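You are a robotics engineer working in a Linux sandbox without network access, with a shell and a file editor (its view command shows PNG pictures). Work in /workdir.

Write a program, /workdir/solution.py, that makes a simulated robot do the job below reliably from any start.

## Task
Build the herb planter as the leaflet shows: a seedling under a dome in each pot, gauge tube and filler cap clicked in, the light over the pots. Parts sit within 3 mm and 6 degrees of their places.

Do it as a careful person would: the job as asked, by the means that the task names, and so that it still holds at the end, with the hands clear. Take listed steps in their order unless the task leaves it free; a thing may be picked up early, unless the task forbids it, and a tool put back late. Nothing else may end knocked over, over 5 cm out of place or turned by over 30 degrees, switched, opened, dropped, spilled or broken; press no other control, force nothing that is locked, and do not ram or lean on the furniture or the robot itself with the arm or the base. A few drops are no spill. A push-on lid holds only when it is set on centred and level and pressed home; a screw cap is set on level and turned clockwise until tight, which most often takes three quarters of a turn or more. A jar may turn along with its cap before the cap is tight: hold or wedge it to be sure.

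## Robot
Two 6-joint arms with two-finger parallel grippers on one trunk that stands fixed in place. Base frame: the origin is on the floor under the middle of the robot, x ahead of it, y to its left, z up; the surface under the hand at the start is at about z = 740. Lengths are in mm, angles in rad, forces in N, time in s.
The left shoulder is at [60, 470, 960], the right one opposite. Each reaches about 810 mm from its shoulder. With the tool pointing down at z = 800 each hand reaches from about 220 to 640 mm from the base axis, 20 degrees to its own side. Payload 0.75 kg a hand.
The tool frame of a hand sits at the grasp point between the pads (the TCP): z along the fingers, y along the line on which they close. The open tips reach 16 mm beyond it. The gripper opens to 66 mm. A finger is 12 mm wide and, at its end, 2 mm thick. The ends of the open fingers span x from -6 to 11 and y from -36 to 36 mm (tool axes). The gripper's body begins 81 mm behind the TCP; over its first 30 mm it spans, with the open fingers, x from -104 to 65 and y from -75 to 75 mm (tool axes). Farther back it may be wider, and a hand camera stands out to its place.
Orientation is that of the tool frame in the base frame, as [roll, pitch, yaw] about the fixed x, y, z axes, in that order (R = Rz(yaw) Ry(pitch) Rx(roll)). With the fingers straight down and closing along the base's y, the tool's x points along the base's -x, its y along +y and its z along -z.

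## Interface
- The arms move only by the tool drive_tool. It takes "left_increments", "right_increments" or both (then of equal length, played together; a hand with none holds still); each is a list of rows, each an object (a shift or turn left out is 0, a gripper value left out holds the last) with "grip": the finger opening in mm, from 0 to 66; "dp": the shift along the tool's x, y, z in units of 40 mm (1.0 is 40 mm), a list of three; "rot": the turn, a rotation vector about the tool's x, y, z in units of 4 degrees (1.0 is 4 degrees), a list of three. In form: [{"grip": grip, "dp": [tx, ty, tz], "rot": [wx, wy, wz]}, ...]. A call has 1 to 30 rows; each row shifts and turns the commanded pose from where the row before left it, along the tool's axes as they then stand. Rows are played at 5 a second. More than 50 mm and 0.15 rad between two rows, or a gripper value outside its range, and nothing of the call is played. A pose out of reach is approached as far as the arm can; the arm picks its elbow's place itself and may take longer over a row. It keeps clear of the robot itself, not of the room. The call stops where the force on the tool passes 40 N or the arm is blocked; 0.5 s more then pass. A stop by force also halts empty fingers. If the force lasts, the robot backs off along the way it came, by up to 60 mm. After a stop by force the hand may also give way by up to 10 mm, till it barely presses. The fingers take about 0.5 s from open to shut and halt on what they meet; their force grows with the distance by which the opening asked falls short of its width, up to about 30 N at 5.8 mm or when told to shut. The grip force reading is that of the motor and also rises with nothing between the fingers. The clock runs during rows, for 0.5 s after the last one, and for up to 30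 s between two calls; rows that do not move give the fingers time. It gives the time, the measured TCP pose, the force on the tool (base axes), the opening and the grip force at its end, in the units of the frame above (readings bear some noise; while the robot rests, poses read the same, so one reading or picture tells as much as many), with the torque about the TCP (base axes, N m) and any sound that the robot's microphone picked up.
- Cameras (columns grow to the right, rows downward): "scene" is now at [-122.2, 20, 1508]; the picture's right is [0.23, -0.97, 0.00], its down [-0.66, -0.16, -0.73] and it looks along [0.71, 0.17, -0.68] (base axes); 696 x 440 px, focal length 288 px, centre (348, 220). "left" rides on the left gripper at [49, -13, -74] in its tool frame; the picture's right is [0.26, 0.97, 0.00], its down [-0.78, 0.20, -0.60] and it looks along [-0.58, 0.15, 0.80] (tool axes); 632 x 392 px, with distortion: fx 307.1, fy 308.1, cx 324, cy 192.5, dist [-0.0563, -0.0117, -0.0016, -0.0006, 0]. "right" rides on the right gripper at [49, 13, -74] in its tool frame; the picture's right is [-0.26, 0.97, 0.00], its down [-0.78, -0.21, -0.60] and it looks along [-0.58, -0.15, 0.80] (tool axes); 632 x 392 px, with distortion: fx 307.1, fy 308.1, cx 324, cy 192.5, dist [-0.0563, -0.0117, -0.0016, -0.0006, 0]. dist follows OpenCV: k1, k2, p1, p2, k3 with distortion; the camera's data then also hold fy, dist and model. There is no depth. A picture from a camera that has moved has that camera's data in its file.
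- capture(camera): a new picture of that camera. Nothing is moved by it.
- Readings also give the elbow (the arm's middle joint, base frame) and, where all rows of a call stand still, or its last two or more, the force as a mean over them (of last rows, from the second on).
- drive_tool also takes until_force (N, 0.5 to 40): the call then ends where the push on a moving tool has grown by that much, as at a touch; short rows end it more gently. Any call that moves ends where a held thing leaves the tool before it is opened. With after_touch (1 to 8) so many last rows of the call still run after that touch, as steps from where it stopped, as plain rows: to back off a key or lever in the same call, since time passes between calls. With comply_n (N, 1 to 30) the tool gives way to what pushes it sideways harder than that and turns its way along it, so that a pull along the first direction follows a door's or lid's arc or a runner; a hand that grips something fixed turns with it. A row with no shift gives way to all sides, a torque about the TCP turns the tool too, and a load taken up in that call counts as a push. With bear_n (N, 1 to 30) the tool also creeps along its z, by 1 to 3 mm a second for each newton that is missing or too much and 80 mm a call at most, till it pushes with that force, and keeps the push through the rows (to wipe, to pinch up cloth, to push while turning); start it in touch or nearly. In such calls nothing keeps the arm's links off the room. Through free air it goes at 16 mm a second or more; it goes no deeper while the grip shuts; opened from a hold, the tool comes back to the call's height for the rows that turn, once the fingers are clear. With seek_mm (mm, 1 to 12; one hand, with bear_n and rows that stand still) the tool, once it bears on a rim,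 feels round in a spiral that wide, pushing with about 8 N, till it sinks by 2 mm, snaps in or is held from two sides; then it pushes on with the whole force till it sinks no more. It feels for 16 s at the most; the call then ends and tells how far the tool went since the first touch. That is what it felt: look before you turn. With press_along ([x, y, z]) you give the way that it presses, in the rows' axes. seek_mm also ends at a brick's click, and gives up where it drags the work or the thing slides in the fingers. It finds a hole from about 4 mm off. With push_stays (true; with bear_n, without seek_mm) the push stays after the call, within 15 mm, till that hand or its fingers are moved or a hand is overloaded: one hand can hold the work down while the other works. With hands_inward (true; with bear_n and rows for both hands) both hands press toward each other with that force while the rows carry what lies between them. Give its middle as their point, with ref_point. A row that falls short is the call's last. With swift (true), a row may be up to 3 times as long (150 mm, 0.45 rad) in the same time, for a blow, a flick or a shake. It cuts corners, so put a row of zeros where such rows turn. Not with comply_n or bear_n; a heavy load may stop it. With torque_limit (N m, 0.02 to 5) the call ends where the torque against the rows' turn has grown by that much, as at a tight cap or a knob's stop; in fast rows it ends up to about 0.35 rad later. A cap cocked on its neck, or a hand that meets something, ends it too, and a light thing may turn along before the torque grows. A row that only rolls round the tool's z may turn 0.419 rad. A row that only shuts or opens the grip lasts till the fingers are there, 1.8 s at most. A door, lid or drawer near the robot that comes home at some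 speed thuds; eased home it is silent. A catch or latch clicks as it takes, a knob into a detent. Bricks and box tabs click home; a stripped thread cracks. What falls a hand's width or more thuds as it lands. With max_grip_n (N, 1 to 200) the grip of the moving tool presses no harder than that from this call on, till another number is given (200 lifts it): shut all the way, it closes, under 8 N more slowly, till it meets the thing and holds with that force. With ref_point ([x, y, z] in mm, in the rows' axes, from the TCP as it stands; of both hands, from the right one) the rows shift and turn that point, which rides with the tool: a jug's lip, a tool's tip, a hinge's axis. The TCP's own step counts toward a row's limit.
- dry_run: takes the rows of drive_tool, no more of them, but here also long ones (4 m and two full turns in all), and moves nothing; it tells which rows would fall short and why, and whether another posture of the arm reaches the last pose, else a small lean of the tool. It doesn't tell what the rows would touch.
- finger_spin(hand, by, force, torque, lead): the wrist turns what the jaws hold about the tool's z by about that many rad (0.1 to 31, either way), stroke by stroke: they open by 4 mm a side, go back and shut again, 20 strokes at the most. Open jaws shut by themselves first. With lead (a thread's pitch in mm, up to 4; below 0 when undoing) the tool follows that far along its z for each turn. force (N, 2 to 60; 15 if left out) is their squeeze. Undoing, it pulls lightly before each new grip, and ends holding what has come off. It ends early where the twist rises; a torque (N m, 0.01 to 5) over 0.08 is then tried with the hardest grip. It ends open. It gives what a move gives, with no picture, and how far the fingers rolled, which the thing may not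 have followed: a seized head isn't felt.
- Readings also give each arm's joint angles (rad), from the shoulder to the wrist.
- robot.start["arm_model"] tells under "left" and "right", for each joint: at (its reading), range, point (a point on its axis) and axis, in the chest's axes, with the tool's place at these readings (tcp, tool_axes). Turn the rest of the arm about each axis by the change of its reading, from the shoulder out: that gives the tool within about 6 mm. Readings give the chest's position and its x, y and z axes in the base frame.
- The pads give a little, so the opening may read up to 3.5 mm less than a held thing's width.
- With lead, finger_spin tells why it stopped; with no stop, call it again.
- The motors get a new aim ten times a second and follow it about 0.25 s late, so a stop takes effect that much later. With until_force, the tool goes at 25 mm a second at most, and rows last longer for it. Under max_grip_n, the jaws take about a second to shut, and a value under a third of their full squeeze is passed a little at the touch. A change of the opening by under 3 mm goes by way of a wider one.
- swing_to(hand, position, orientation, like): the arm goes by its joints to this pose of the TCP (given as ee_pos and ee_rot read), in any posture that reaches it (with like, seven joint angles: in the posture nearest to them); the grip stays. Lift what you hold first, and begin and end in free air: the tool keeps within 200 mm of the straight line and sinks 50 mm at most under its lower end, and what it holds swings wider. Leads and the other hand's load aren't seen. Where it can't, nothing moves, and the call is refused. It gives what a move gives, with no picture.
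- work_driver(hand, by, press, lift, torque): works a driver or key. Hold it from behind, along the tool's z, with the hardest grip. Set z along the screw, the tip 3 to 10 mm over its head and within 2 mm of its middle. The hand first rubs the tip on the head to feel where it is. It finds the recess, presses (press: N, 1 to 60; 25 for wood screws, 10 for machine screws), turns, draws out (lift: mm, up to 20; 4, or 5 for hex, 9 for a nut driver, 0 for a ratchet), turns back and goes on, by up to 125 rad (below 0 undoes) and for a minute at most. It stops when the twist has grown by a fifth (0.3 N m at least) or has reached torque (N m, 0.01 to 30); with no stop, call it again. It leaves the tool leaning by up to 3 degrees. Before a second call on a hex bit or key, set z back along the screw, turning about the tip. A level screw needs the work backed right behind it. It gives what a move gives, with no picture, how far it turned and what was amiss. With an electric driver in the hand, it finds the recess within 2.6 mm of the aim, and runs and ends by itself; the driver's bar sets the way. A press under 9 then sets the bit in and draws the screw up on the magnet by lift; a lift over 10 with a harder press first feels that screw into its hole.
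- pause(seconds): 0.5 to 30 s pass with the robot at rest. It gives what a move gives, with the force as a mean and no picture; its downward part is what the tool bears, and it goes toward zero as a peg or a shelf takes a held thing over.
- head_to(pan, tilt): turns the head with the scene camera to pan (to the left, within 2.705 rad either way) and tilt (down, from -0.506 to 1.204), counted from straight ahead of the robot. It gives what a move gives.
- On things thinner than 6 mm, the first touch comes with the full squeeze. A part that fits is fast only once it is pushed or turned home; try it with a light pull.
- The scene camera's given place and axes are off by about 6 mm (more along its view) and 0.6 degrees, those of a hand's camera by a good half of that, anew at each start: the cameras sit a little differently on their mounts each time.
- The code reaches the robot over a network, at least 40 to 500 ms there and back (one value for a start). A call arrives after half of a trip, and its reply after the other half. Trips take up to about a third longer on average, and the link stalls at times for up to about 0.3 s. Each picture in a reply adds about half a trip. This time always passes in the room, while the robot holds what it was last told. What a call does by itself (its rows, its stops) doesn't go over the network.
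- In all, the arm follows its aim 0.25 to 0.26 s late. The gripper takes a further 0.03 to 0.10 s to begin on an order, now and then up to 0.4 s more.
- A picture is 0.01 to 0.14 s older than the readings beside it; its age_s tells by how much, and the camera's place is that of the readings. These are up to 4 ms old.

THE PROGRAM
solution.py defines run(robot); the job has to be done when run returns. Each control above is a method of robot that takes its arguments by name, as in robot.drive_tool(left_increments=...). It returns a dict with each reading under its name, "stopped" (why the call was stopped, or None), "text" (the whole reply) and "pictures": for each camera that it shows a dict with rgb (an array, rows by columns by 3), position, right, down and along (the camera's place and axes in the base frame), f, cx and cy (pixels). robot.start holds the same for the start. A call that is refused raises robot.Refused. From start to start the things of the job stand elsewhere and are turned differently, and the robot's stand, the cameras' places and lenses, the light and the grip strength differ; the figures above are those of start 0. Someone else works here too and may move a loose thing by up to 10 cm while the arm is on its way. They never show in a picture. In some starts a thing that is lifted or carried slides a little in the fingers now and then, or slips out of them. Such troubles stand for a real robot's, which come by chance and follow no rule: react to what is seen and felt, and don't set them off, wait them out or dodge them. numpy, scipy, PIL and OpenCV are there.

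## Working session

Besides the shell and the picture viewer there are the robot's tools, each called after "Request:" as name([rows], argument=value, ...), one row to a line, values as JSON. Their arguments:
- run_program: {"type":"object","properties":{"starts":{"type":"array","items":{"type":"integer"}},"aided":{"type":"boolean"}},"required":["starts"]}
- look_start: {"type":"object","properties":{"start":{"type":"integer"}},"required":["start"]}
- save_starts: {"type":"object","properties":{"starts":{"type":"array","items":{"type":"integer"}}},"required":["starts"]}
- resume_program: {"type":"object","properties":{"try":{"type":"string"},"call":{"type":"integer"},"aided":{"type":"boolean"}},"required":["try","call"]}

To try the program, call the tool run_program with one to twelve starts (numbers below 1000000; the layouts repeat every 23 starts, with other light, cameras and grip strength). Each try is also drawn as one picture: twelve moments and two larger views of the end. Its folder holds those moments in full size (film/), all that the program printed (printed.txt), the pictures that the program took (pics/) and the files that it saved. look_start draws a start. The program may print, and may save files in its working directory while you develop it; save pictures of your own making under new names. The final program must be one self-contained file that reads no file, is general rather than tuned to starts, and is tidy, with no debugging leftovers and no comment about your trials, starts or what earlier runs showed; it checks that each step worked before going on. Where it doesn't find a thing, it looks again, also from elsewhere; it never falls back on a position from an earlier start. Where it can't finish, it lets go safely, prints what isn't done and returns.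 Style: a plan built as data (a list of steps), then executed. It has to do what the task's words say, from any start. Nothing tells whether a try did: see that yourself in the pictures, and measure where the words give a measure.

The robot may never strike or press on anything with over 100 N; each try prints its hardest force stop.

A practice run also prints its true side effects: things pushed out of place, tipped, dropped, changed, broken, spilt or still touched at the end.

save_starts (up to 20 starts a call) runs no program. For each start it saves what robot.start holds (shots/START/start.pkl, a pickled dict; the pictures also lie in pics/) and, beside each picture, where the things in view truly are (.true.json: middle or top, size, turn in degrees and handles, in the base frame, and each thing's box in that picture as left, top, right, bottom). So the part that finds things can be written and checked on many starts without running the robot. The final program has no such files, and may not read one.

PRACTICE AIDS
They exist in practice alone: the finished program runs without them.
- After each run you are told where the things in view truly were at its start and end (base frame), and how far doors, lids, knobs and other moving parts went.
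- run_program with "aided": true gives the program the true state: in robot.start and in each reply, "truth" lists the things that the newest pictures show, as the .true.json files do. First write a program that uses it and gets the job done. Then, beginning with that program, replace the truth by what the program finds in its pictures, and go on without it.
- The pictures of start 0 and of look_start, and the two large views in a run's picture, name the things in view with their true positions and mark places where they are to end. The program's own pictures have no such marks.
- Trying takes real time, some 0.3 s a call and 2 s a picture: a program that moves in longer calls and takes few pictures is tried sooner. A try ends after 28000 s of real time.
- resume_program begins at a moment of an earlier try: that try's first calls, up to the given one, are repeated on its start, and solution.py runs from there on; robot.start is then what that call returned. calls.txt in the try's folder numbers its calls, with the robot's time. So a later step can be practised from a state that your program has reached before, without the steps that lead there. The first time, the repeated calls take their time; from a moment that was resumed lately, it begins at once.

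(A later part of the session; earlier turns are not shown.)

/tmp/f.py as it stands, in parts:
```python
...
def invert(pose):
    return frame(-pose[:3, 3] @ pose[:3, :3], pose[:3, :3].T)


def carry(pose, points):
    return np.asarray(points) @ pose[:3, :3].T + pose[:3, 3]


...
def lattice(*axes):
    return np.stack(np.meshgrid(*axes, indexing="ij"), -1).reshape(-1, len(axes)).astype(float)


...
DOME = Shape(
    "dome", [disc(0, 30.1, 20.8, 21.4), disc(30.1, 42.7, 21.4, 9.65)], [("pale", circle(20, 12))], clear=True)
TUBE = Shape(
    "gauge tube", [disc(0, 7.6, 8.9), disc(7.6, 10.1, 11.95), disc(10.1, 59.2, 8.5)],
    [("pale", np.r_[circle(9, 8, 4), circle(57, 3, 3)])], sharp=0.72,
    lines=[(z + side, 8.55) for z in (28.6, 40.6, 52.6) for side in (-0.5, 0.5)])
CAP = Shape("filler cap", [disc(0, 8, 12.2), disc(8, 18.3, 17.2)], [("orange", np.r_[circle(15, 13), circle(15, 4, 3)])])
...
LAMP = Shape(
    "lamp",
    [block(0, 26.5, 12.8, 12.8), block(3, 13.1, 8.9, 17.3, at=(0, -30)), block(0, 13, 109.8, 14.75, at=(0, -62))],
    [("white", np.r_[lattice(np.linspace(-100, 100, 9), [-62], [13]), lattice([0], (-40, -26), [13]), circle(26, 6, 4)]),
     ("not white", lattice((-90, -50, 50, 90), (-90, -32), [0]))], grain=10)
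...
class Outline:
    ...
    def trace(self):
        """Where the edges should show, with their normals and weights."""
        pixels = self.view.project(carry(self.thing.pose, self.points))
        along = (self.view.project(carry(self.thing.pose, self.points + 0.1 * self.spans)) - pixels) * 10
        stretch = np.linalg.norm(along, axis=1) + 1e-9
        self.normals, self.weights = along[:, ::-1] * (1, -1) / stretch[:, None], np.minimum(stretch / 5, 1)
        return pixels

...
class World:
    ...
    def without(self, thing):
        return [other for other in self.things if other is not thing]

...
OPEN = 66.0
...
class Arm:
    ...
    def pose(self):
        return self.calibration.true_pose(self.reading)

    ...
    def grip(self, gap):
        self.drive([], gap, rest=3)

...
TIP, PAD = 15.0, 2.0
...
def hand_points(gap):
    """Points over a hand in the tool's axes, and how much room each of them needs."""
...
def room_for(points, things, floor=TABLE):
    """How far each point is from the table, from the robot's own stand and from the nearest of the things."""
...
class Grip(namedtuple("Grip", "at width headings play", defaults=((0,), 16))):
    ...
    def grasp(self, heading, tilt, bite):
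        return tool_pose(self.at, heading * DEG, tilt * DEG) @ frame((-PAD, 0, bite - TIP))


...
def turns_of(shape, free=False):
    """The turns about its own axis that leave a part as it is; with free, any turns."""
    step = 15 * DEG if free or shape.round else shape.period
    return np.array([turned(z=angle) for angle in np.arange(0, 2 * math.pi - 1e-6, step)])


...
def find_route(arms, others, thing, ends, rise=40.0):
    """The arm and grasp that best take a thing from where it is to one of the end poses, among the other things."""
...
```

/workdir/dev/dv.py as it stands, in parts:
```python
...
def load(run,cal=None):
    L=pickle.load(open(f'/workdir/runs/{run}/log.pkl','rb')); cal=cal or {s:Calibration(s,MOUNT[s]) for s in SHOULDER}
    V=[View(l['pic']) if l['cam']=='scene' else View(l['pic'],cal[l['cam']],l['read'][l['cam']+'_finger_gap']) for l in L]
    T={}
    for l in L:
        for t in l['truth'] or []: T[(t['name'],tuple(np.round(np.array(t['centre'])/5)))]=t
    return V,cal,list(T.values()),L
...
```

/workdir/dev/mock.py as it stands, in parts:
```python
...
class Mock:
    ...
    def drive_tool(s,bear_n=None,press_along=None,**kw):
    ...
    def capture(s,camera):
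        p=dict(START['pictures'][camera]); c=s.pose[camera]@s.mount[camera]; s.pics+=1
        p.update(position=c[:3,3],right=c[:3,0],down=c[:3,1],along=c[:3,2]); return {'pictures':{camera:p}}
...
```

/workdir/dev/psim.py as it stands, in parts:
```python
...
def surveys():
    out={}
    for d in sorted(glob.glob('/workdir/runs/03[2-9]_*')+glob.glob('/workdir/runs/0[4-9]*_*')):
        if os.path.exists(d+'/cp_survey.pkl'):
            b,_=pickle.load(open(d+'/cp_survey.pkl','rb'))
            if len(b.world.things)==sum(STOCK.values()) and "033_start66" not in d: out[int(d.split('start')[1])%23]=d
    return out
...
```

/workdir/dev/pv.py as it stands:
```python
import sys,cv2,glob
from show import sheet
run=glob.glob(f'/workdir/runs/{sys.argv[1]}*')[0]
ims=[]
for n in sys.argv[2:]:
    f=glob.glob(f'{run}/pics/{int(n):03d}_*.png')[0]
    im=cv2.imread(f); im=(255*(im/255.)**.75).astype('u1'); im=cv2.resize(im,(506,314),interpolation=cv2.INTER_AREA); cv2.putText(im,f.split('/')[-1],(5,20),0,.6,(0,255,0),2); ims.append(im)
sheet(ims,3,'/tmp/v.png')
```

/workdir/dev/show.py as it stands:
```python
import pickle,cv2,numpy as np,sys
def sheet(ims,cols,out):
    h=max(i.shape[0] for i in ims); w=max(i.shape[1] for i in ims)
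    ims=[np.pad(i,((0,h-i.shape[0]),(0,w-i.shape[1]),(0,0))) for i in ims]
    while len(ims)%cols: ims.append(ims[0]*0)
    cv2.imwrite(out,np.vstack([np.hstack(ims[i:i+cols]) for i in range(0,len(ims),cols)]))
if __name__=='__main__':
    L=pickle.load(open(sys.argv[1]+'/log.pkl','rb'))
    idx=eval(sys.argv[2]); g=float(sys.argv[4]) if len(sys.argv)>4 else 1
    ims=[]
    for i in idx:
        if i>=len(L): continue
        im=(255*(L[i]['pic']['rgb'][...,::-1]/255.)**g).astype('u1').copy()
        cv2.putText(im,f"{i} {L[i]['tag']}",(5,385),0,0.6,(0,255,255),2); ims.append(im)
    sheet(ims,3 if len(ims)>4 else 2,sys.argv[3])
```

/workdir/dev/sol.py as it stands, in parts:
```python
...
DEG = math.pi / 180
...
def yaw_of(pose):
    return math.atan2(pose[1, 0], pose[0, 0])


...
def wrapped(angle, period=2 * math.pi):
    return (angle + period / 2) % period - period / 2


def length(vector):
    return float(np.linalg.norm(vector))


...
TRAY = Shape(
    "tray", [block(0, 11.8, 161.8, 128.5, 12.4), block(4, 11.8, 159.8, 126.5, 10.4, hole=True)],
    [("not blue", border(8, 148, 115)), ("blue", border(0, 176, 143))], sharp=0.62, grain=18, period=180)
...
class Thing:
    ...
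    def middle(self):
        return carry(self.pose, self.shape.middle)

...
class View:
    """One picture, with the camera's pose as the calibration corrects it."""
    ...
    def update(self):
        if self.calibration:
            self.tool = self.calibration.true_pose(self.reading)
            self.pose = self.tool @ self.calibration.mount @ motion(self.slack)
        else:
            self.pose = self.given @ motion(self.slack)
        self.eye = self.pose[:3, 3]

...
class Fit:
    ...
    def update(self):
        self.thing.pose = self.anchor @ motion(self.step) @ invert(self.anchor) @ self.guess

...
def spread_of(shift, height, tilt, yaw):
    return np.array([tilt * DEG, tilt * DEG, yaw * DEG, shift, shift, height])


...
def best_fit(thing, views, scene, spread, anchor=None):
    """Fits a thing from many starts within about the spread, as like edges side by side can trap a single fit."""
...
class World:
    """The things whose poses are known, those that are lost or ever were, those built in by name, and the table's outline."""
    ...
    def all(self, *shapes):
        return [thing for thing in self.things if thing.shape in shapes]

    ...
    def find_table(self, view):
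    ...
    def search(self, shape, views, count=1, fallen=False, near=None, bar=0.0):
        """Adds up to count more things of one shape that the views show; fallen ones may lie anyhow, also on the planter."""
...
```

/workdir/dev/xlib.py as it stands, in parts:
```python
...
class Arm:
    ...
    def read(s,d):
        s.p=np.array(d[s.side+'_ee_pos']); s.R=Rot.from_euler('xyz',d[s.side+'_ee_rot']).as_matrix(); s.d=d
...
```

View /tmp/v.png

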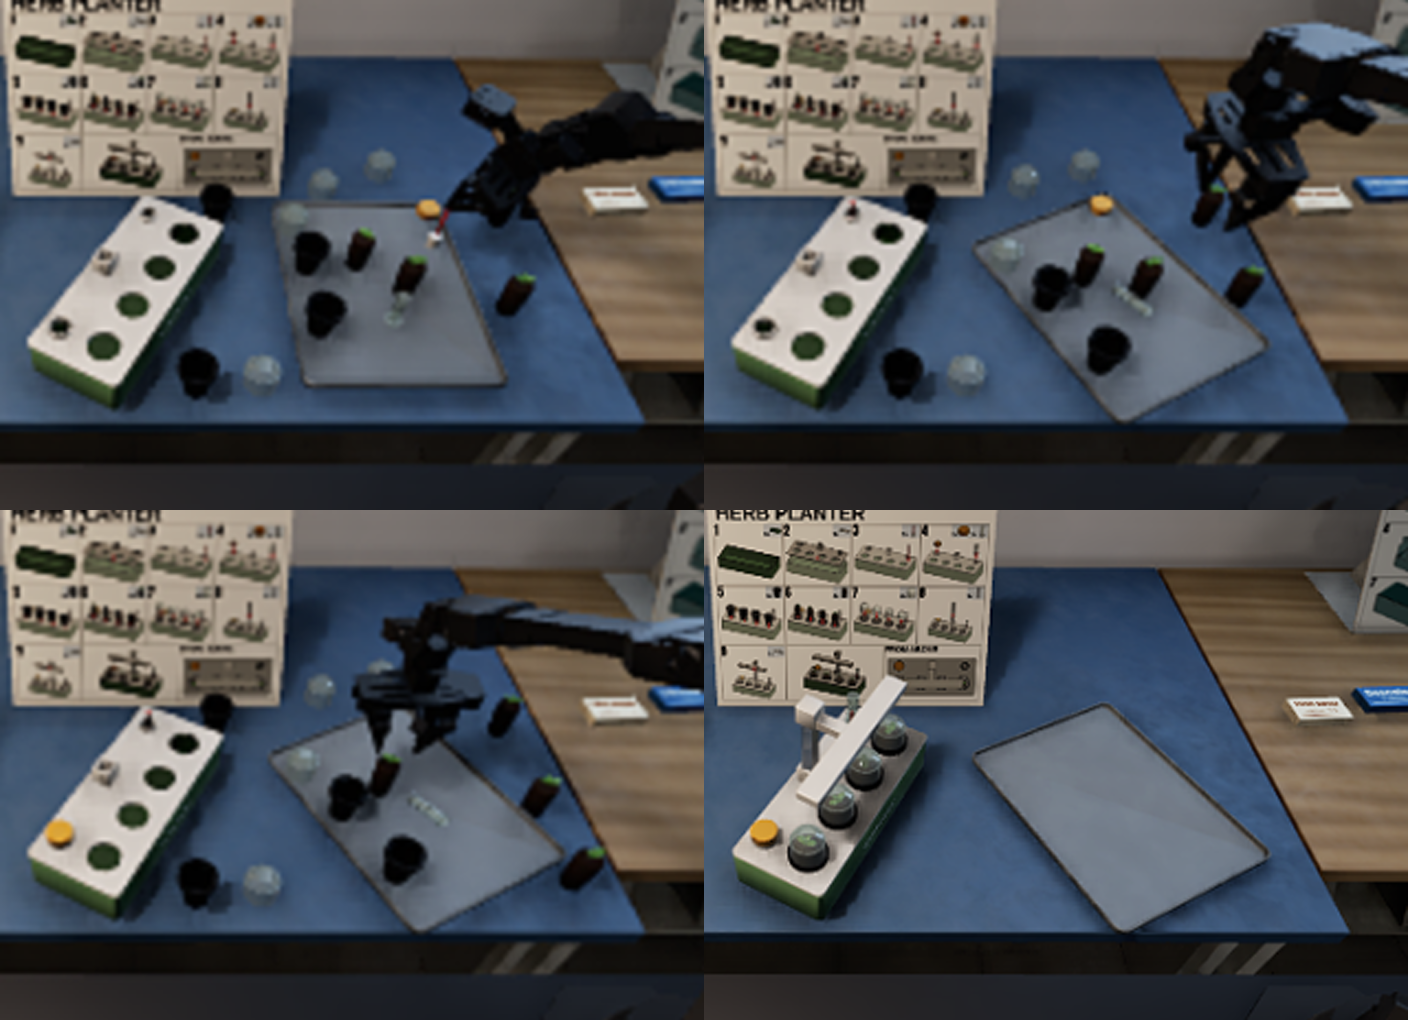

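```bash
cd /workdir/dev; cat > traymove.py <<'E'
"""Fits the trays and the leaflet in an early and in the last film frame of each try."""
import os; os.environ['OMP_NUM_THREADS']=os.environ['OPENBLAS_NUM_THREADS']='1'
import sys,glob,json,copy
import sol; from sol import *
sol.log=lambda *a:None
np.set_printoptions(suppress=True,linewidth=200,precision=1)
def view(d,f):
    js=sorted(glob.glob(d+'/pics/*_scene.json'))
    p=json.load(open(js[1] if len(js)>1 else js[0])); im=cv2.imread(f)[...,::-1]
    k=400/440; p.update(rgb=im,f=p['f']*k,cx=319.5,cy=199.5); return View(p)
for d in [d for a in sys.argv[1:] for d in sorted(glob.glob(f'/workdir/runs/{a}*'))]:
    fs=sorted(glob.glob(d+'/film/*.png')); out=[]
    a,b=view(d,fs[1]),view(d,fs[-1])
    w=World(); w.find_table(b); w.search(TRAY,[b],2)
    ends=w.all(TRAY)
    for t in ends:
        u=Thing(TRAY,t.pose); f=best_fit(u,[a],[],spread_of(6,.3,.1,2))
        if f.rating<.8:
            w2=World(); w2.corners=w.corners; w2.search(TRAY,[a],2)
            c=min(w2.all(TRAY),key=lambda o:length(o.middle-t.middle),default=None)
            if c and length(c.middle-t.middle)<200: u=c; f=best_fit(u,[a],[],spread_of(6,.3,.1,2))
        out.append('%s shift %.0f turn %.1f (r %.2f)'%(t.middle[:2].round(),length(u.middle-t.middle),wrapped(yaw_of(t.pose)-yaw_of(u.pose),math.pi)/DEG,f.rating))
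    print(d.split('/')[-1],len(ends),' | '.join(out),flush=True)
E
(timeout 500 python traymove.py 040 039 > /tmp/tm0.txt 2>&1 &); timeout 500 python traymove.py 037 035 > /tmp/tm1.txt 2>&1; sleep 5; cat /tmp/tm0.txt /tmp/tm1.txt
```

```text
040_start110 2 [463. 342.] shift 1 turn -0.5 (r 1.10) | [ 500. -295.] shift 5 turn 0.2 (r 1.27)
040_start112 2 [ 422. -163.] shift 4 turn -0.4 (r 1.32) | [429. 449.] shift 4 turn 0.7 (r 0.92)
040_start113 2 [ 432. -284.] shift 4 turn 0.0 (r 1.18) | [419. 343.] shift 2 turn -0.0 (r 1.10)
040_start114 2 [478. 333.] shift 7 turn 0.1 (r 1.15) | [ 484. -350.] shift 1 turn 0.1 (r 1.18)
040_start115 2 [492. 321.] shift 2 turn 0.0 (r 1.26) | [ 507. -350.] shift 10 turn -0.1 (r 1.29)
040_start116 2 [ 496. -236.] shift 1 turn 0.1 (r 1.25) | [485. 440.] shift 2 turn 0.2 (r 1.29)
040_start117 2 [ 422. -291.] shift 2 turn 0.2 (r 1.28) | [428. 379.] shift 4 turn 0.2 (r 1.20)
040_start118 2 [ 477. -373.] shift 44 turn 26.3 (r 1.31) | [532. 387.] shift 2 turn 0.1 (r 1.09)
040_start119 2 [475. 365.] shift 1 turn -0.7 (r 1.02) | [ 474. -275.] shift 2 turn -0.0 (r 1.19)
040_start120 2 [410. 352.] shift 0 turn 0.4 (r 1.00) | [ 433. -295.] shift 8 turn 0.2 (r 1.30)
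039_start100 2 [ 488. -239.] shift 1 turn -0.0 (r 1.23) | [463. 438.] shift 3 turn -0.3 (r 1.10)
039_start101 2 [ 479. -219.] shift 1 turn 0.2 (r 1.34) | [461. 423.] shift 7 turn 0.1 (r 1.06)
039_start102 2 [519. 337.] shift 4 turn -0.2 (r 1.03) | [ 478. -330.] shift 3 turn -0.2 (r 1.28)
039_start103 2 [428. 401.] shift 3 turn -0.2 (r 1.11) | [ 441. -229.] shift 8 turn -0.2 (r 1.30)
039_start104 2 [ 428. -288.] shift 1 turn -0.1 (r 1.34) | [478. 396.] shift 2 turn -0.3 (r 1.16)
039_start105 2 [ 486. -234.] shift 3 turn 0.1 (r 1.36) | [487. 396.] shift 2 turn 0.2 (r 1.15)
039_start106 2 [ 432. -187.] shift 2 turn -0.0 (r 1.11) | [467. 512.] shift 3 turn -0.3 (r 1.23)
039_start107 2 [481. 412.] shift 1 turn -0.1 (r 1.11) | [ 493. -194.] shift 7 turn -0.0 (r 1.20)
039_start111 2 [ 471. -240.] shift 2 turn -0.1 (r 1.30) | [474. 412.] shift 2 turn 0.0 (r 1.08)
039_start93 2 [461. 428.] shift 1 turn 0.1 (r 1.23) | [ 485. -244.] shift 8 turn 0.4 (r 1.20)
039_start94 2 [ 434. -280.] shift 2 turn 0.0 (r 1.32) | [445. 388.] shift 3 turn -0.9 (r 1.22)
039_start95 2 [508. 369.] shift 2 turn -0.2 (r 1.15) | [ 471. -351.] shift 4 turn 0.6 (r 1.24)
037_start108 2 [ 427. -180.] shift 0 turn -0.0 (r 1.37) | [440. 461.] shift 2 turn 0.5 (r 1.07)
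037_start109 2 [ 424. -274.] shift 0 turn 0.2 (r 1.34) | [409. 402.] shift 2 turn -0.2 (r 0.98)
037_start111 2 [ 471. -239.] shift 1 turn -0.2 (r 1.23) | [475. 412.] shift 2 turn -0.0 (r 1.10)
037_start92 2 [ 503. -341.] shift 2 turn 0.0 (r 1.19) | [484. 337.] shift 4 turn 0.7 (r 1.12)
037_start93 2 [461. 428.] shift 0 turn 0.2 (r 1.20) | [ 480. -241.] shift 4 turn -1.1 (r 1.16)
037_start94 2 [444. 388.] shift 3 turn 0.3 (r 1.15) | [ 435. -281.] shift 1 turn -0.3 (r 1.35)
037_start95 2 [ 470. -348.] shift 2 turn 0.6 (r 1.23) | [509. 369.] shift 2 turn -0.3 (r 1.08)
037_start96 2 [485. 362.] shift 1 turn -1.1 (r 1.00) | [ 481. -288.] shift 2 turn 0.5 (r 1.18)
037_start98 2 [ 464. -281.] shift 1 turn -0.2 (r 1.21) | [477. 383.] shift 4 turn 0.3 (r 1.21)
037_start99 2 [466. 425.] shift 1 turn 0.6 (r 1.12) | [ 430. -277.] shift 3 turn 0.1 (r 1.15)
035_start81 2 [ 427. -275.] shift 2 turn 0.3 (r 1.19) | [481. 404.] shift 3 turn -0.7 (r 1.18)
035_start82 2 [481. 396.] shift 3 turn 0.3 (r 1.09) | [ 483. -243.] shift 1 turn 0.2 (r 1.37)
035_start83 2 [466. 512.] shift 3 turn 1.0 (r 1.20) | [ 430. -206.] shift 1 turn -0.3 (r 1.34)
035_start84 2 [ 483. -185.] shift 3 turn 1.6 (r 1.30) | [486. 429.] shift 2 turn -0.0 (r 1.09)
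035_start85 2 [ 424. -174.] shift 1 turn 0.1 (r 1.10) | [425. 484.] shift 3 turn -0.1 (r 1.09)
035_start86 2 [ 438. -292.] shift 1 turn -0.2 (r 1.34) | [413. 366.] shift 5 turn -0.5 (r 1.17)
035_start87 2 [ 490. -287.] shift 0 turn 0.0 (r 1.25) | [466. 357.] shift 6 turn 0.3 (r 0.99)
035_start88 2 [502. 406.] shift 1 turn 0.6 (r 1.05) | [ 488. -256.] shift 0 turn 0.2 (r 1.27)
035_start89 2 [ 429. -178.] shift 7 turn -0.8 (r 1.28) | [429. 431.] shift 6 turn 0.8 (r 1.10)
035_start90 2 [ 428. -275.] shift 1 turn 0.1 (r 1.33) | [414. 352.] shift 3 turn 0.7 (r 1.03)
035_start91 2 [471. 340.] shift 7 turn 0.6 (r 1.08) | [ 483. -336.] shift 2 turn 0.1 (r 1.30)
035_start97 2 [408. 363.] shift 7 turn 0.2 (r 1.00) | [ 417. -278.] shift 1 turn -0.2 (r 1.23)
```

```bash
cat > /workdir/solution.py <<'E'
def run(robot):
    s = robot.start
    print({k: s[k] for k in s if k.startswith("right_") and "joint" not in k})
    robot.capture(camera="right"); robot.capture(camera="scene")
    r = robot.drive_tool(right_increments=[{"grip": 0}, {}, {}])
    print({k: r[k] for k in r if k.startswith("right_") and "joint" not in k})
    robot.capture(camera="right"); robot.capture(camera="scene")
E
```

```text
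(no output)
```

Request:
resume_program(try="040_start118", call=132)

```text
start 118: the program ran to its end; ended at 344 s after 5 calls; force stops 0; side effects: planter tray right is still touched; picture: runs/041_start118/film.png
truly, at the start (base frame, mm): planter trough middle [457.0, -35.0, 770.0], turned -93.0 degrees; planter deck middle [535.0, 432.0, 763.0], turned 170.0 degrees; seedling pot middle [322.0, -75.0, 766.0], turned -122.0 degrees; basil seedling middle [525.0, -317.0, 780.0], turned 35.0 degrees; seedling dome middle [331.0, -157.0, 761.0], turned 134.0 degrees; seedling pot middle [519.0, -245.0, 770.0], turned 177.0 degrees; basil seedling middle [618.0, -555.0, 776.0], turned 73.0 degrees; seedling dome middle [600.0, -236.0, 765.0], turned 145.0 degrees; seedling pot middle [617.0, -123.0, 766.0], turned 28.0 degrees; basil seedling middle [476.0, -374.0, 780.0], turned -90.0 degrees; seedling dome middle [728.0, -397.0, 761.0], turned -113.0 degrees; seedling pot middle [411.0, -245.0, 770.0], turned 68.0 degrees; basil seedling middle [447.0, -509.0, 776.0], turned -95.0 degrees; seedling dome middle [680.0, -295.0, 761.0], turned 125.0 degrees; level float middle [565.0, -440.0, 788.0], turned -90.0 degrees; light post middle [633.0, 278.0, 809.0], turned -100.0 degrees
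truly, at the end (base frame, mm): planter trough middle [447.0, 5.0, 770.0], turned -29.0 degrees; planter deck middle [447.0, 5.0, 812.0], turned -29.0 degrees; seedling pot middle [322.0, -75.0, 766.0], turned -122.0 degrees; basil seedling middle [517.0, -295.0, 759.0], turned -12.0 degrees; seedling dome middle [331.0, -157.0, 761.0], turned 134.0 degrees; seedling pot middle [454.0, -289.0, 770.0], turned -154.0 degrees; basil seedling middle [618.0, -555.0, 776.0], turned 73.0 degrees; seedling dome middle [522.0, -240.0, 765.0], turned 172.0 degrees; seedling pot middle [622.0, -121.0, 766.0], turned 22.0 degrees; basil seedling middle [535.0, -407.0, 759.0], turned 159.0 degrees; seedling dome middle [728.0, -397.0, 761.0], turned -113.0 degrees; seedling pot middle [357.0, -340.0, 770.0], turned 96.0 degrees; basil seedling middle [462.0, -550.0, 776.0], turned -99.0 degrees; seedling dome middle [682.0, -295.0, 761.0], turned 123.0 degrees; light post middle [633.0, 278.0, 809.0], turned -100.0 degrees; grow light middle [469.0, 307.0, 757.0], turned -10.0 degrees
{'right_ee_pos': [625.3, -452.5, 766.8], 'right_ee_rot': [-3.1, 0.435, -2.62], 'right_contact_force': [-2.1, -0.6, 1.9], 'right_wrist_torque': [-0.05, 0.15, 0.05], 'right_finger_gap': 49.4, 'right_grip_force': 0.3, 'right_elbow': [311.7, -479.2, 1133.0]}
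{'right_ee_pos': [625.1, -448.2, 766.9], 'right_ee_rot': [-3.11, 0.436, -2.625], 'right_contact_force': [-5.2, 0.4, 0.9], 'right_mean force': [-4.51, 0.1, 0.89], 'right_wrist_torque': [-0.05, -0.12, -0.15], 'right_finger_gap': 2.7, 'right_grip_force': 26.3, 'right_elbow': [311.9, -477.0, 1132.8]}
```

```bash
cp /workdir/dev/final_040.py /workdir/solution.py; cd /workdir/runs/041_start118; ls pics; python - <<'E'
import cv2,numpy as np,glob
r=sorted(glob.glob('pics/*_right.png'))[-2:]; s=sorted(glob.glob('pics/*_scene.png'))[-2:]
print(r,s)
g=lambda im:(255*(im/255.)**.75).astype('u1')
top=np.hstack([g(cv2.imread(f)) for f in r])
bot=np.hstack([cv2.resize(g(cv2.imread(f))[130:326,350:666],(632,392),interpolation=cv2.INTER_CUBIC) for f in s])
cv2.imwrite('/tmp/v.png',np.vstack([top,bot]))
E
```

```text
163_right.json
163_right.png
164_scene.json
164_scene.png
166_right.json
166_right.png
167_scene.json
167_scene.png
['pics/163_right.png', 'pics/166_right.png'] ['pics/164_scene.png', 'pics/167_scene.png']
```

View /tmp/v.png

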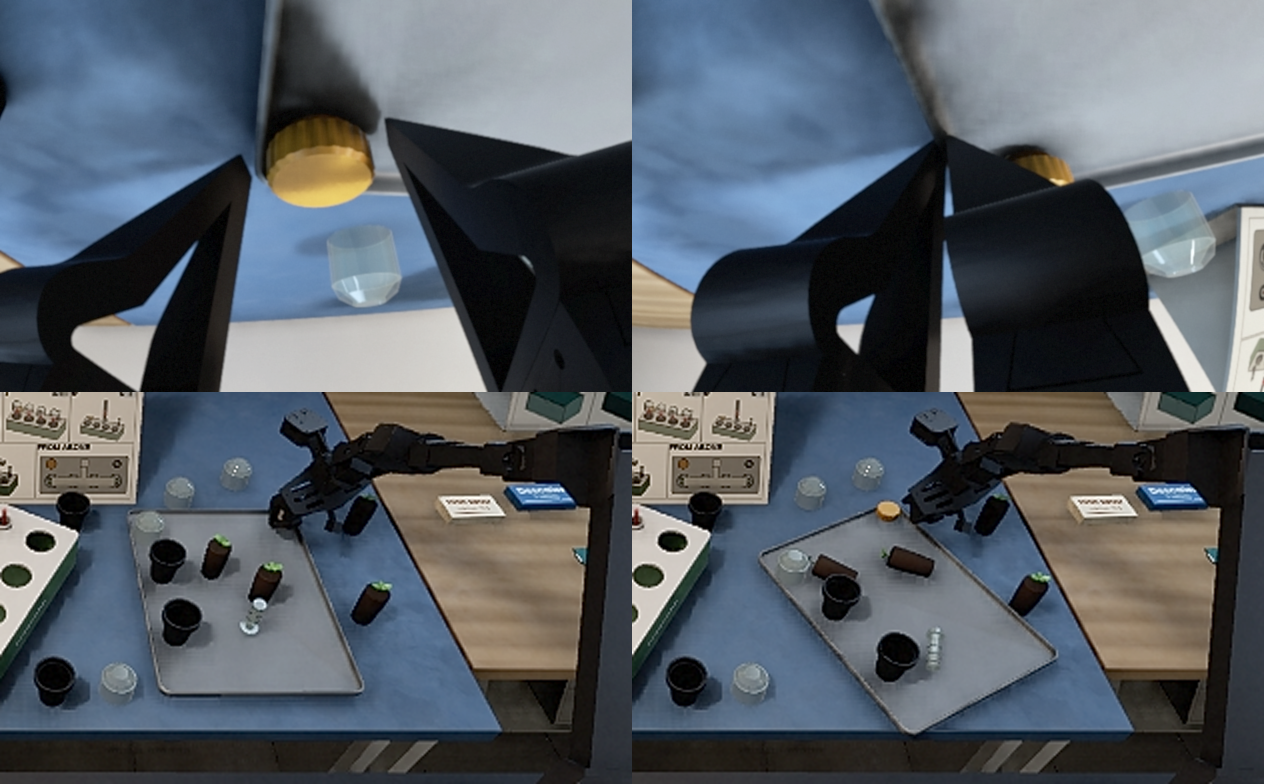

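```bash
cd /workdir/dev; cat psim.py; cat > t118.py <<'E'
import os; os.environ['OMP_NUM_THREADS']=os.environ['OPENBLAS_NUM_THREADS']='1'
import sys,pickle
from harness import *
exec(open('psim.py').read().split('for ')[0]) if 0 else None
E
cat mock.py | head -40
```

```text
from harness import *
import re
def surveys():
    out={}
    for d in sorted(glob.glob('/workdir/runs/03[2-9]_*')+glob.glob('/workdir/runs/0[4-9]*_*')):
        if os.path.exists(d+'/cp_survey.pkl'):
            b,_=pickle.load(open(d+'/cp_survey.pkl','rb'))
            if len(b.world.things)==sum(STOCK.values()) and "033_start66" not in d: out[int(d.split('start')[1])%23]=d
    return out
def shove(w,t,rng):
    for _ in range(50):
        a=rng.uniform(0,2*math.pi); d=rng.uniform(60,100)
        p=w.ground((t.pose[:3,3]+d*np.array([math.cos(a),math.sin(a),0]))[None],(TRAY,))[0]
        pose=frame(p,(turned(z=rng.uniform(-.2,.2))@t.pose)[:3,:3]); pts=carry(pose,t.shape.skin)
        others=[Thing(FOOTPRINT,o.pose) if o.shape is TROUGH else o for o in w.without(t) if o.shape is not TRAY]
        if w.inland(pts).min()>10 and room_for(pts,others,-np.inf).min()>CLEAR and min(length((p-s)[:2]) for s in SHOULDER.values())<REACH and abs(p[2]-t.pose[2,3])<2.5:
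            t.pose=pose; return
CLEAR,REACH=15,700
def play(d,seed=None):
    b,_=pickle.load(open(d+'/cp_survey.pkl','rb')); w=b.world; out=[]; rng=np.random.default_rng(seed); moved=set()
    def note(r,tag=''): out.append((r.thing.shape.name.split()[-1]+tag,r.arm.side[0],round(math.acos(-r.grasp[2,2])/DEG),round(r.cost,1)))
    for k in range(12):
        r=find_siting_move(b.arms,w)
        if not r: break
        note(r,'>'); r.thing.pose=r.end
    for step in b.in_order():
        for k in range(8):
            seat=w.built[step.on].pose@step.seat
            r=find_move(b.arms,w,w.loose(step.shape),raised(seat,step.drop)@turns_of(step.shape),step.clear+16-step.drop)
            if r and seed is not None and r.thing not in moved and rng.random()<0.35:
                moved.add(r.thing); shove(w,r.thing,rng); continue
            if not r: out.append(('NONE '+step.name,'',0,99)); r=Route(99,w.loose(step.shape)[0],None,None,None,None,seat,True); break
            note(r,'' if r.final else '>')
            if r.final: break
            r.thing.pose=r.end
        else: out.append(('LOOP '+step.name,'',0,99)); r=Route(99,w.loose(step.shape)[0],None,None,None,None,seat,True)
        r.thing.pose=seat; w.built[step.name]=r.thing
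    return out
if __name__=='__main__':
    S=surveys(); part=int(sys.argv[1]); seeds=[None] if len(sys.argv)<3 else range(int(sys.argv[2]),int(sys.argv[3]))
    for k in sorted(S)[part::2]:
        for seed in seeds:
            t=time.process_time(); o=play(S[k],seed)
            print(k,seed,'n',len(o),'cpu %.0f'%(time.process_time()-t),' '.join(f'{n}:{s}{t}/{c}' for n,s,t,c in o if c>7 or '>' in n),flush=True)
# kinematic mock: perfect vision, checks limits and collisions
from plan_draw import *
import traceback
START=pickle.load(open('/workdir/shots/0/start.pkl','rb'))
class Refused(Exception): pass
class Mock:
    Refused=Refused
    def __init__(s):
        s.start=START; s.pose={k:reading_of(START,k) for k in SHOULDER}; s.gap={k:66. for k in SHOULDER}; s.width=0; s.floor=0; s.t=0; s.n=0; s.pics=0; s.b=None; s.target=None; s.worst=[]; s.tag=''
        s.mount={k:invert(s.pose[k])@View(START['pictures'][k]).given for k in SHOULDER}
    def reply(s,text=''):
        d={'stopped':None,'text':text}; s.n+=1
        for k in SHOULDER: d[k+'_ee_pos']=s.pose[k][:3,3]; d[k+'_ee_rot']=Rotation.from_matrix(s.pose[k][:3,:3]).as_euler('xyz'); d[k+'_finger_gap']=s.gap[k]
        return d
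    def check(s,k):
        arm=[a for a in s.b.arms if a.side==k][0]; p=s.pose[k]; q=inverse(k,p)
        span=length(wrist_of(p)-SHOULDER[k])
        if span>604 or q[1]>1.2217 or q[4]>2.2 or abs(q[[3,5]]).max()>3.05: s.worst.append((-99,s.tag,'limit',round(span),q.round(2).tolist()))
        others=[t for t in s.b.world.things if t is not arm.load and t is not s.target]
        r=room_for(carry(p,hand_points(s.gap[k])[0]),others).min()
        if r<0: s.worst.append((round(r,1),s.tag,'hand',p[:3,3].round().tolist()))
        if arm.load and arm.load.shape is not TROUGH:
            r=room_for(carry(p@arm.hold,arm.load.shape.skin),others).min()
            if r<-2.5 and not s.tag.startswith(('deck','lamp','gauge')): s.worst.append((round(r,1),s.tag,'load',p[:3,3].round().tolist()))
        if s.last is not None and abs(q-s.last).max()>.45: s.worst.append((-98,s.tag,'jump',(q-s.last).round(2).tolist(),q.round(2).tolist()))
        s.last=q
    def drive_tool(s,bear_n=None,press_along=None,**kw):
        k='left' if 'left_increments' in kw else 'right'; rows=kw[k+'_increments']; assert 1<=len(rows)<=30,len(rows); s.last=None
        for r in rows:
            dp,ro=np.array(r['dp'])*40,np.array(r['rot'])*4*DEG
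            assert length(dp)<=50 and length(ro)<=.15,(dp,ro)
            s.pose[k]=s.pose[k]@motion(np.r_[ro,dp])
            if 'grip' in r: s.gap[k]=r['grip'] or s.width
            if not s.pressing: s.check(k)
        if bear_n: s.pose[k]=raised(s.pose[k],-s.floor)
        s.t+=len(rows)*.2+.8
        return s.reply('snap')
    pressing=False
    def swing_to(s,hand,position,orientation): s.pose[hand]=frame(position,Rotation.from_euler('xyz',orientation).as_matrix()); s.t+=1.5; s.pressing=False; return s.reply()
    def capture(s,camera):
```

```bash
cd /workdir/dev; cat > t118.py <<'E'
import os; os.environ['OMP_NUM_THREADS']=os.environ['OPENBLAS_NUM_THREADS']='1'
from psim import *
S=surveys()
def sweep(r,w,others=None):
    tool=r.start@r.grasp; out=[]
    for gap in (r.grip.width+15,r.grip.width+8,r.grip.width):
        pts=hand_points(min(gap,OPEN))[0]
        fine=np.vstack([pts]+[lattice(np.linspace(-5,10,7),s*(min(gap,OPEN)/2+np.array([0,1,2])),[TIP,13,11]) for s in (1,-1)])
        out.append(room_for(carry(tool,fine),w.all(TRAY),-np.inf).min())
    return np.round(out,1)
for k in sorted(S):
    b,_=pickle.load(open(S[k]+'/cp_survey.pkl','rb')); w=b.world; line=[]
    for t in w.all(CAP,TUBE,DOME,LAMP):
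        r=find_route(b.arms,w.without(t),t,t.pose@turns_of(t.shape))
        if not r: line.append(t.shape.name+' none'); continue
        s=sweep(r,w)
        tray=min(w.all(TRAY),key=lambda x:length(x.middle-t.middle)); loc=carry(invert(tray.pose),t.middle)
        if s.min()<5 or t.shape is CAP:
            line.append('%s rim %s tilt %.0f cost %.1f room %s'%(t.shape.name,(TRAY.high[:2]-abs(loc[:2])).round(),math.acos(-r.grasp[2,2])/DEG,r.cost,s))
    print(k,' | '.join(line),flush=True)
E
timeout 400 python t118.py
```

```text
0 filler cap rim [ 17. -47.] tilt 8 cost 0.2 room [15.2 18.1 21.5]
1 filler cap rim [-29.  48.] tilt 0 cost 0.4 room [11.3 12.6 14.2]
2 filler cap rim [62. 45.] tilt 0 cost 0.4 room [6.5 6.5 6.5]
3 filler cap rim [20. 18.] tilt 8 cost 1.4 room [ 3.  -0.5 -0.7]
4 filler cap rim [143. -59.] tilt 0 cost 0.0 room [26.  29.1 32.7]
5 filler cap rim [ -1. -40.] tilt 0 cost 0.0 room [10.6 13.5 17.1]
6 filler cap rim [43. 94.] tilt 0 cost 0.0 room [7.5 7.5 7.5]
7 filler cap rim [  2. -63.] tilt 10 cost 1.0 room [27.8 27.8 27.8]
8 filler cap rim [108.  17.] tilt 8 cost 1.0 room [ 6.   3.5 -0.4]
9 filler cap rim [144.  63.] tilt 0 cost 0.0 room [7.3 7.3 7.3]
10 filler cap rim [-111.  -23.] tilt 39 cost 5.6 room [22.7 22.7 22.7]
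11 filler cap rim [ 47. -37.] tilt 0 cost 0.0 room [15.9 17.3 19. ]
12 filler cap rim [ 67. -50.] tilt 0 cost 0.8 room [19.6 22.9 26.6]
13 filler cap rim [-25.  70.] tilt 0 cost 0.3 room [7.1 8.4 9.9]
14 filler cap rim [ 18. -18.] tilt 10 cost 1.0 room [6.9 5.9 5.6]
15 filler cap rim [107. -32.] tilt 0 cost 0.0 room [ 9.2 11.  13. ]
16 filler cap rim [ 39. 106.] tilt 8 cost 0.5 room [4.8 4.8 4.8]
17 filler cap rim [130. -69.] tilt 0 cost 0.0 room [35.3 38.3 41.7]
18 filler cap rim [144. 125.] tilt 0 cost 0.0 room [6.5 6.5 6.5]
19 filler cap rim [  20. -114.] tilt 0 cost 0.0 room [62.5 62.5 62.5]
20 filler cap rim [80. 28.] tilt 0 cost 0.1 room [6.9 6.9 6.9]
21 filler cap rim [ 57. -49.] tilt 0 cost 0.0 room [18.7 21.5 24.8]
22 filler cap rim [132.  39.] tilt 0 cost 0.0 room [6.5 6.5 6.5]
```

```bash
cd /workdir/dev; python - <<'E'
import glob,re,numpy as np
rows=[]
for d in sorted(glob.glob('/workdir/runs/03[5-9]_*/trace.txt')):
    L=open(d).read().split('\n')
    for i,l in enumerate(L):
        if 'route' in l and 'filler cap' in l:
            seg=L[i:i+60]; last=None
            for j,s in enumerate(seg):
                if s.strip().startswith(('lowered','miss')): last=s.strip()
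                m=re.search(r'gap ([\d.]+) ([\d.]+)',s)
                if m and float(m[2])>15:
                    ld=next((x.strip() for x in seg[j:] if x.strip().startswith('load')),'')
                    print(d.split('/')[-2],int(d.split('start')[1].split('/')[0])%23,re.search(r'tilt \d+',l)[0],last[:32],'gap',m[1],ld[16:75]); break
E
```

```text
035_start81 12 tilt 32 miss [-0.5  0.8 -0.4] [0.2 0.1 0 gap 32.6 step [ 0.2 -0.8  0. ] [ 0.3 -0.3 -0.6] doubt [0.8 0.4 0.9] 
035_start82 13 tilt 0 lowered [-0.6 -0.1 -0.3] gap 32.5 step [ 0.3  0.6 -0. ] [ 0.3 -0.1  0.9] doubt [0.8 0.7 1. ] 
035_start82 13 tilt 39 miss [ 0.3  1.2 -0.4] [ 0.1 -0.1 gap 32.5 step [0.1 2.  0.1] [-0.4 -0.1  0.2] doubt [0.9 0.3 0.9] [0.
035_start83 14 tilt 8 lowered [ 0.  -0.6  0.2] gap 32.6 step [ 1.1  7.3 -0.1] [-4.5 -0.1  2.1] doubt [0.9 0.9 1. ] 
035_start84 15 tilt 24 miss [-1.3  0.7 -1.3] [-0.   0.3 gap 32.1 step [-0.4 -1.1  0.1] [0.2 0.1 0.5] doubt [0.8 0.4 1. ] [0.
035_start85 16 tilt 8 lowered [0.2 1.2 0.2] gap 32.1 step [ 0.4  0.3 -0.1] [ 0.  -0.2  1.3] doubt [0.8 0.6 1. ] 
035_start86 17 tilt 24 lowered [ 0.8  0.6 -0.1] gap 32.1 step [ 0.3 -1.1 -0. ] [-1.1  0.   0.3] doubt [0.7 0.5 1. ] 
035_start87 18 tilt 0 lowered [ 0.7  0.3 -1.5] gap 32.4 step [ 0.5  0.8 -0.1] [-0.1 -0.3  1.1] doubt [0.9 0.7 1. ] 
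035_start87 18 tilt 32 lowered [ 1.1  0.9 -1.2] gap 32.4 step [ 0.3 -1.1 -0.1] [ 0.1 -0.1 -0.2] doubt [0.7 0.4 0.9] 
035_start88 19 tilt 0 lowered [-0.8  0.8  0.9] gap 32.2 step [-0.4 -0.2 -0. ] [-0.4 -0.1  0.5] doubt [0.8 0.6 1. ] 
035_start89 20 tilt 8 miss [-0.9 -0.1 -0.4] [-0.1  0.1 gap 32.1 step [-0.2 -0.3 -0. ] [ 0.7 -0.1  1.3] doubt [0.7 0.6 1. ] 
035_start90 21 tilt 24 miss [-0.6 -0.5  0.1] [-0.2 -0.  gap 32.4 step [ 0.4 -1.  -0.1] [ 0.2 -0.1  0.6] doubt [0.7 0.5 1. ] 
035_start91 22 tilt 24 miss [ 0.1 -0.6 -0.7] [ 0.2 -0.1 gap 32.5 step [ 0.2 -1.  -0. ] [-0.1 -0.   1.2] doubt [0.7 0.4 1. ] 
035_start97 5 tilt 32 miss [ 0.3 -0.7 -1.1] [-0.   0.  gap 32.5 step [ 0.2 -1.2 -0. ] [ 0.5  0.  -0.4] doubt [0.8 0.4 0.9] 
039_start100 8 tilt 24 lowered [0.8 0.5 0.6] gap 32.6 step [-1.3 -0.3  0.3] [-0.3 -0.2 -0.1] doubt [0.7 0.4 1. ] 
039_start100 8 tilt 24 lowered [-0.  -1.3  0.3] gap 32.2 step [-0.2 -0.6  0. ] [0.5 0.1 1.1] doubt [0.7 0.4 1. ] [0.
039_start101 9 tilt 45 lowered [-0.3  1.2 -0.4] gap 32.3 step [ 0.3 -2.1 -0.2] [ 0.8  0.1 -2.1] doubt [0.8 0.3 0.9] 
039_start102 10 tilt 39 lowered [-0.3  0.6 -0.9] gap 32.3 step [0.1 1.8 0. ] [-1.1 -0.1  0.1] doubt [0.9 0.3 0.9] [0.
039_start103 11 tilt 16 miss [ 0.6 -0.5  0.9] [-0.   0.1 gap 32.5 step [-0.9 -0.6  0.1] [-2.   0.2 -1.7] doubt [0.7 0.5 1. ] 
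039_start104 12 tilt 16 lowered [-1.3 -0.2  0.4] gap 32.2 step [ 0.1 -0.1 -0. ] [ 0.5 -0.   0.4] doubt [0.7 0.4 1. ] 
039_start105 13 tilt 16 miss [0.9 0.5 0.7] [-0.1 -0.1  0 gap 32.2 step [ 0.6 -0.5 -0.1] [ 0.3 -0.2  0.1] doubt [0.7 0.4 1. ] 
039_start105 13 tilt 32 miss [-0.8  0.6 -2.3] [0.  0.2 0 gap 32.2 step [ 0.2 -1.2 -0. ] [ 0.1 -0.1  0.3] doubt [0.7 0.4 0.9] 
039_start106 14 tilt 8 miss [ 0.4 -0.1 -0.6] [-0.1 -0.1 gap 32.3 step [-0.   6.1 -0. ] [-3.1 -0.2  1.7] doubt [0.8 0.8 1. ] 
039_start107 15 tilt 24 lowered [ 0.6 -0.1  0.1] gap 32.5 step [-0. -1.  0.] [ 0.2 -0.1  0.4] doubt [0.7 0.4 1. ] [0.
039_start111 19 tilt 0 miss [-0.2  0.  -0.7] [-0.  -0.2 gap 32.3 step [ 0.1  0.8 -0. ] [-0.2 -0.1  0.7] doubt [0.9 0.7 1. ] 
039_start111 19 tilt 45 lowered [-0.6  0.4  0.8] gap 32.3 step [-0.  -1.8 -0. ] [ 0.8  0.  -0.7] doubt [0.9 0.3 0.9] 
039_start93 1 tilt 24 lowered [ 0.3 -0.  -0.2] gap 32.2 step [ 0.7 -1.3 -0.1] [-0.2 -0.3  0.4] doubt [0.7 0.4 1. ] 
039_start93 1 tilt 32 lowered [-0.8 -0.9  1.2] gap 32.5 step [ 0.1  2.8 -0.1] [-1.1  0.2  1.2] doubt [0.9 0.3 0.9] 
039_start94 2 tilt 32 lowered [-0.7  0.1 -0.2] gap 32.5 step [ 0.1 -1.3 -0.1] [0.6 0.1 0.5] doubt [0.8 0.4 0.9] [0.
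039_start95 3 tilt 24 lowered [ 0.7  0.9 -0.1] gap 32.7 step [-0.5 -4.6  0.1] [-2.3 -0.1 -0.6] doubt [0.8 0.5 1. ] 
```

```bash
cd /workdir/runs; for s in 114 117 118; do echo == $s; python - <<E
import re
L=[l.split() for l in open('040_start$s/calls.txt')]
prev=0
for n,t,_,name in [l[:4] for l in L]:
    if float(t)-prev>12: print(n,t,name,round(float(t)-prev))
    prev=float(t)
E
done | tr '\n' ';'; ls 040_start117/pics | grep png | head -60 | tr '\n' ' '
```

```text
== 114;43 114.0 drive_tool 35;== 117;43 112.5 drive_tool 35;685 1390.7 drive_tool 14;== 118;43 123.5 drive_tool 35;143 380.3 drive_tool 21;149 407.8 drive_tool 19;161 448.8 drive_tool 14;708 1627.1 drive_tool 15;000_left.png 000_right.png 000_scene.png 005_scene.png 008_right.png 010_right.png 013_right.png 015_right.png 018_right.png 020_right.png 023_right.png 025_right.png 028_right.png 030_right.png 034_left.png 037_left.png 039_left.png 042_left.png 044_left.png 047_left.png 049_left.png 052_left.png 056_left.png 059_left.png 069_left.png 081_left.png 084_left.png 101_left.png 104_left.png 107_left.png 118_left.png 121_left.png 133_left.png 136_right.png 140_right.png 150_right.png 153_right.png 169_right.png 187_right.png 189_right.png 193_right.png 201_right.png 205_right.png 220_right.png 224_left.png 235_right.png 239_right.png 247_right.png 250_right.png 268_right.png 271_right.png 285_right.png 288_right.png 295_right.png 298_right.png 313_right.png 315_right.png 318_right.png 326_right.png 329_right.png 
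```

```bash
cd /workdir/dev; python pv.py 040_start117 056 059 069 081 084 101 104 107 118
```

```text
(no output)
```

View /tmp/v.png

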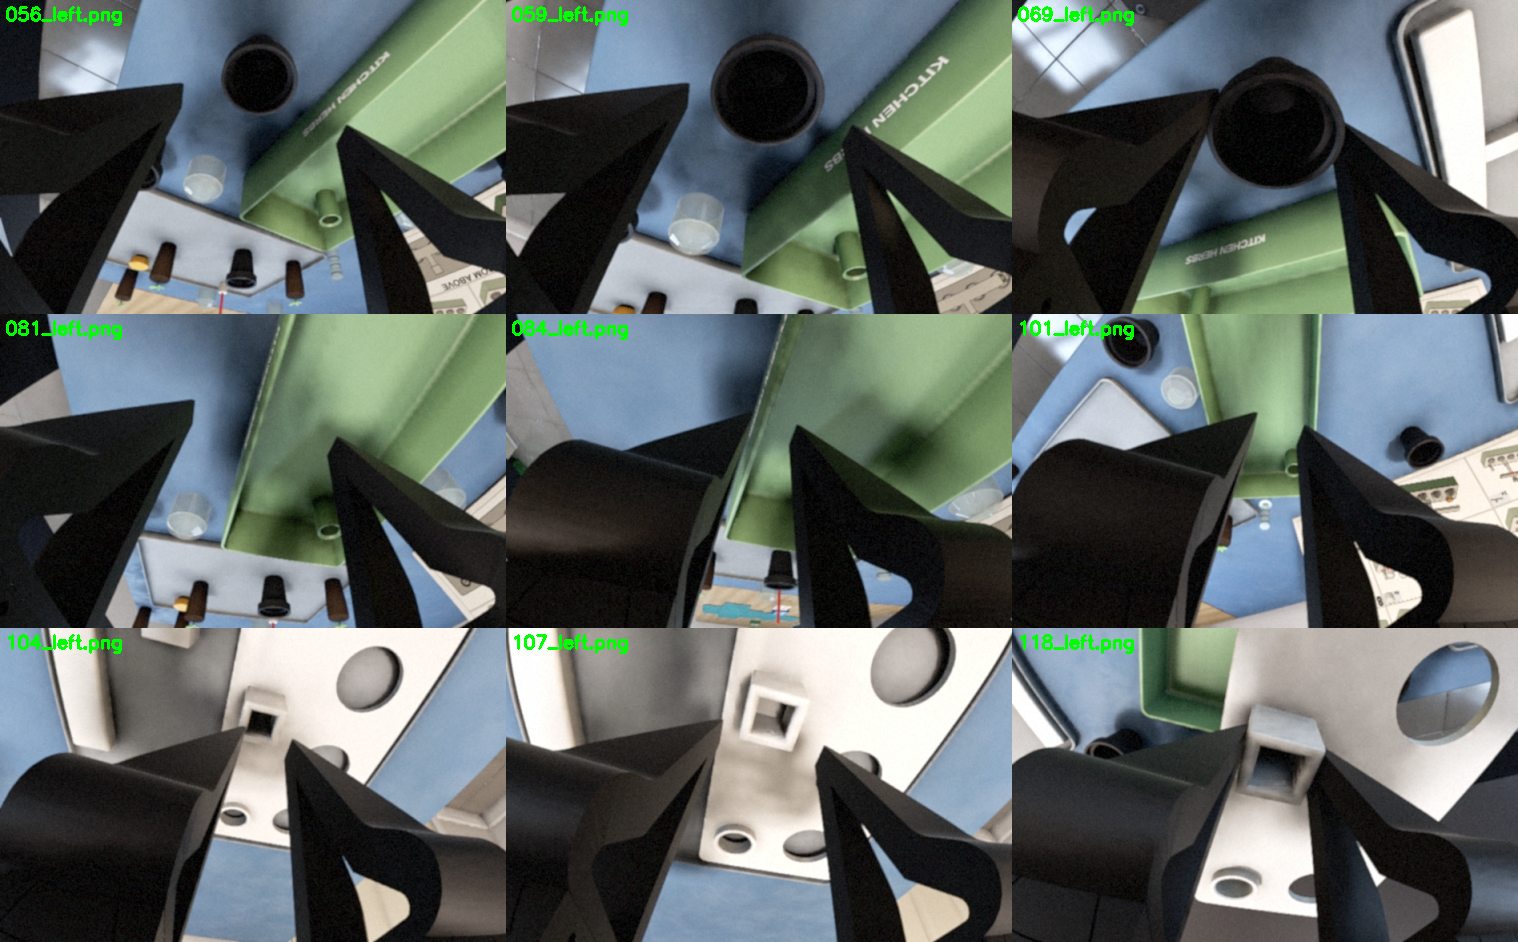

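```bash
cd /workdir/dev; cat > looks.py <<'E'
"""Lists the pictures of each three-sided look (a search or a closer check) in a try."""
import sys,glob,os
for d in [d for a in sys.argv[1:] for d in sorted(glob.glob(f'/workdir/runs/{a}*'))]:
    n=[int(os.path.basename(f)[:3]) for f in sorted(glob.glob(d+'/pics/*.png'))]; n=[x for x in n if x>53]
    out=[];i=0
    while i<len(n)-2:
        if n[i+1]-n[i]==2 and n[i+2]-n[i+1] in (2,3) and n[i+2]-n[i]==4: out.append(n[max(i-2,0):i+3]); i+=3
        else: i+=1
    print(d.split('/')[-1],out)
E
python looks.py 040; ls ../runs/040_start117/pics | grep png | sed -n 58,125p | cut -c1-5 | tr '\n' ' '
```

```text
040_start110 [[493, 496, 508, 510, 512], [686, 689, 704, 706, 708], [722, 725, 737, 739, 741]]
040_start112 [[542, 555, 558, 560, 562], [664, 667, 676, 678, 680]]
040_start113 [[710, 713, 722, 724, 726]]
040_start114 [[140, 145, 157, 159, 161]]
040_start115 [[251, 254, 274, 276, 278]]
040_start116 [[453, 465, 468, 470, 472]]
040_start117 [[343, 346, 357, 359, 361], [719, 733, 736, 738, 740]]
040_start118 [[151, 155, 168, 170, 172], [170, 172, 175, 177, 179], [177, 179, 182, 184, 186], [186, 188, 191, 193, 195], [743, 746, 758, 760, 762]]
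040_start119 [[634, 637, 647, 649, 651]]
040_start120 [[667, 670, 683, 685, 687]]
318_r 326_r 329_r 340_r 343_l 346_l 357_l 359_l 361_l 363_l 366_l 377_l 380_l 390_l 392_l 396_l 406_l 409_l 420_l 423_r 426_r 434_r 437_r 449_r 451_r 454_r 462_r 465_r 475_r 477_r 480_r 488_r 491_r 503_r 506_r 509_r 519_r 522_r 532_r 534_r 537_r 547_r 550_r 562_r 564_r 567_r 575_r 579_r 595_r 597_r 600_r 610_r 613_r 627_r 630_l 633_l 646_l 649_l 668_l 671_l 674_l 683_l 686_l 694_l 703_l 706_l 709_l 716_l 
```

```bash
cd /workdir/dev; python pv.py 040_start117 340 343 346 357 359 361 363 366 377
```

```text
(no output)
```

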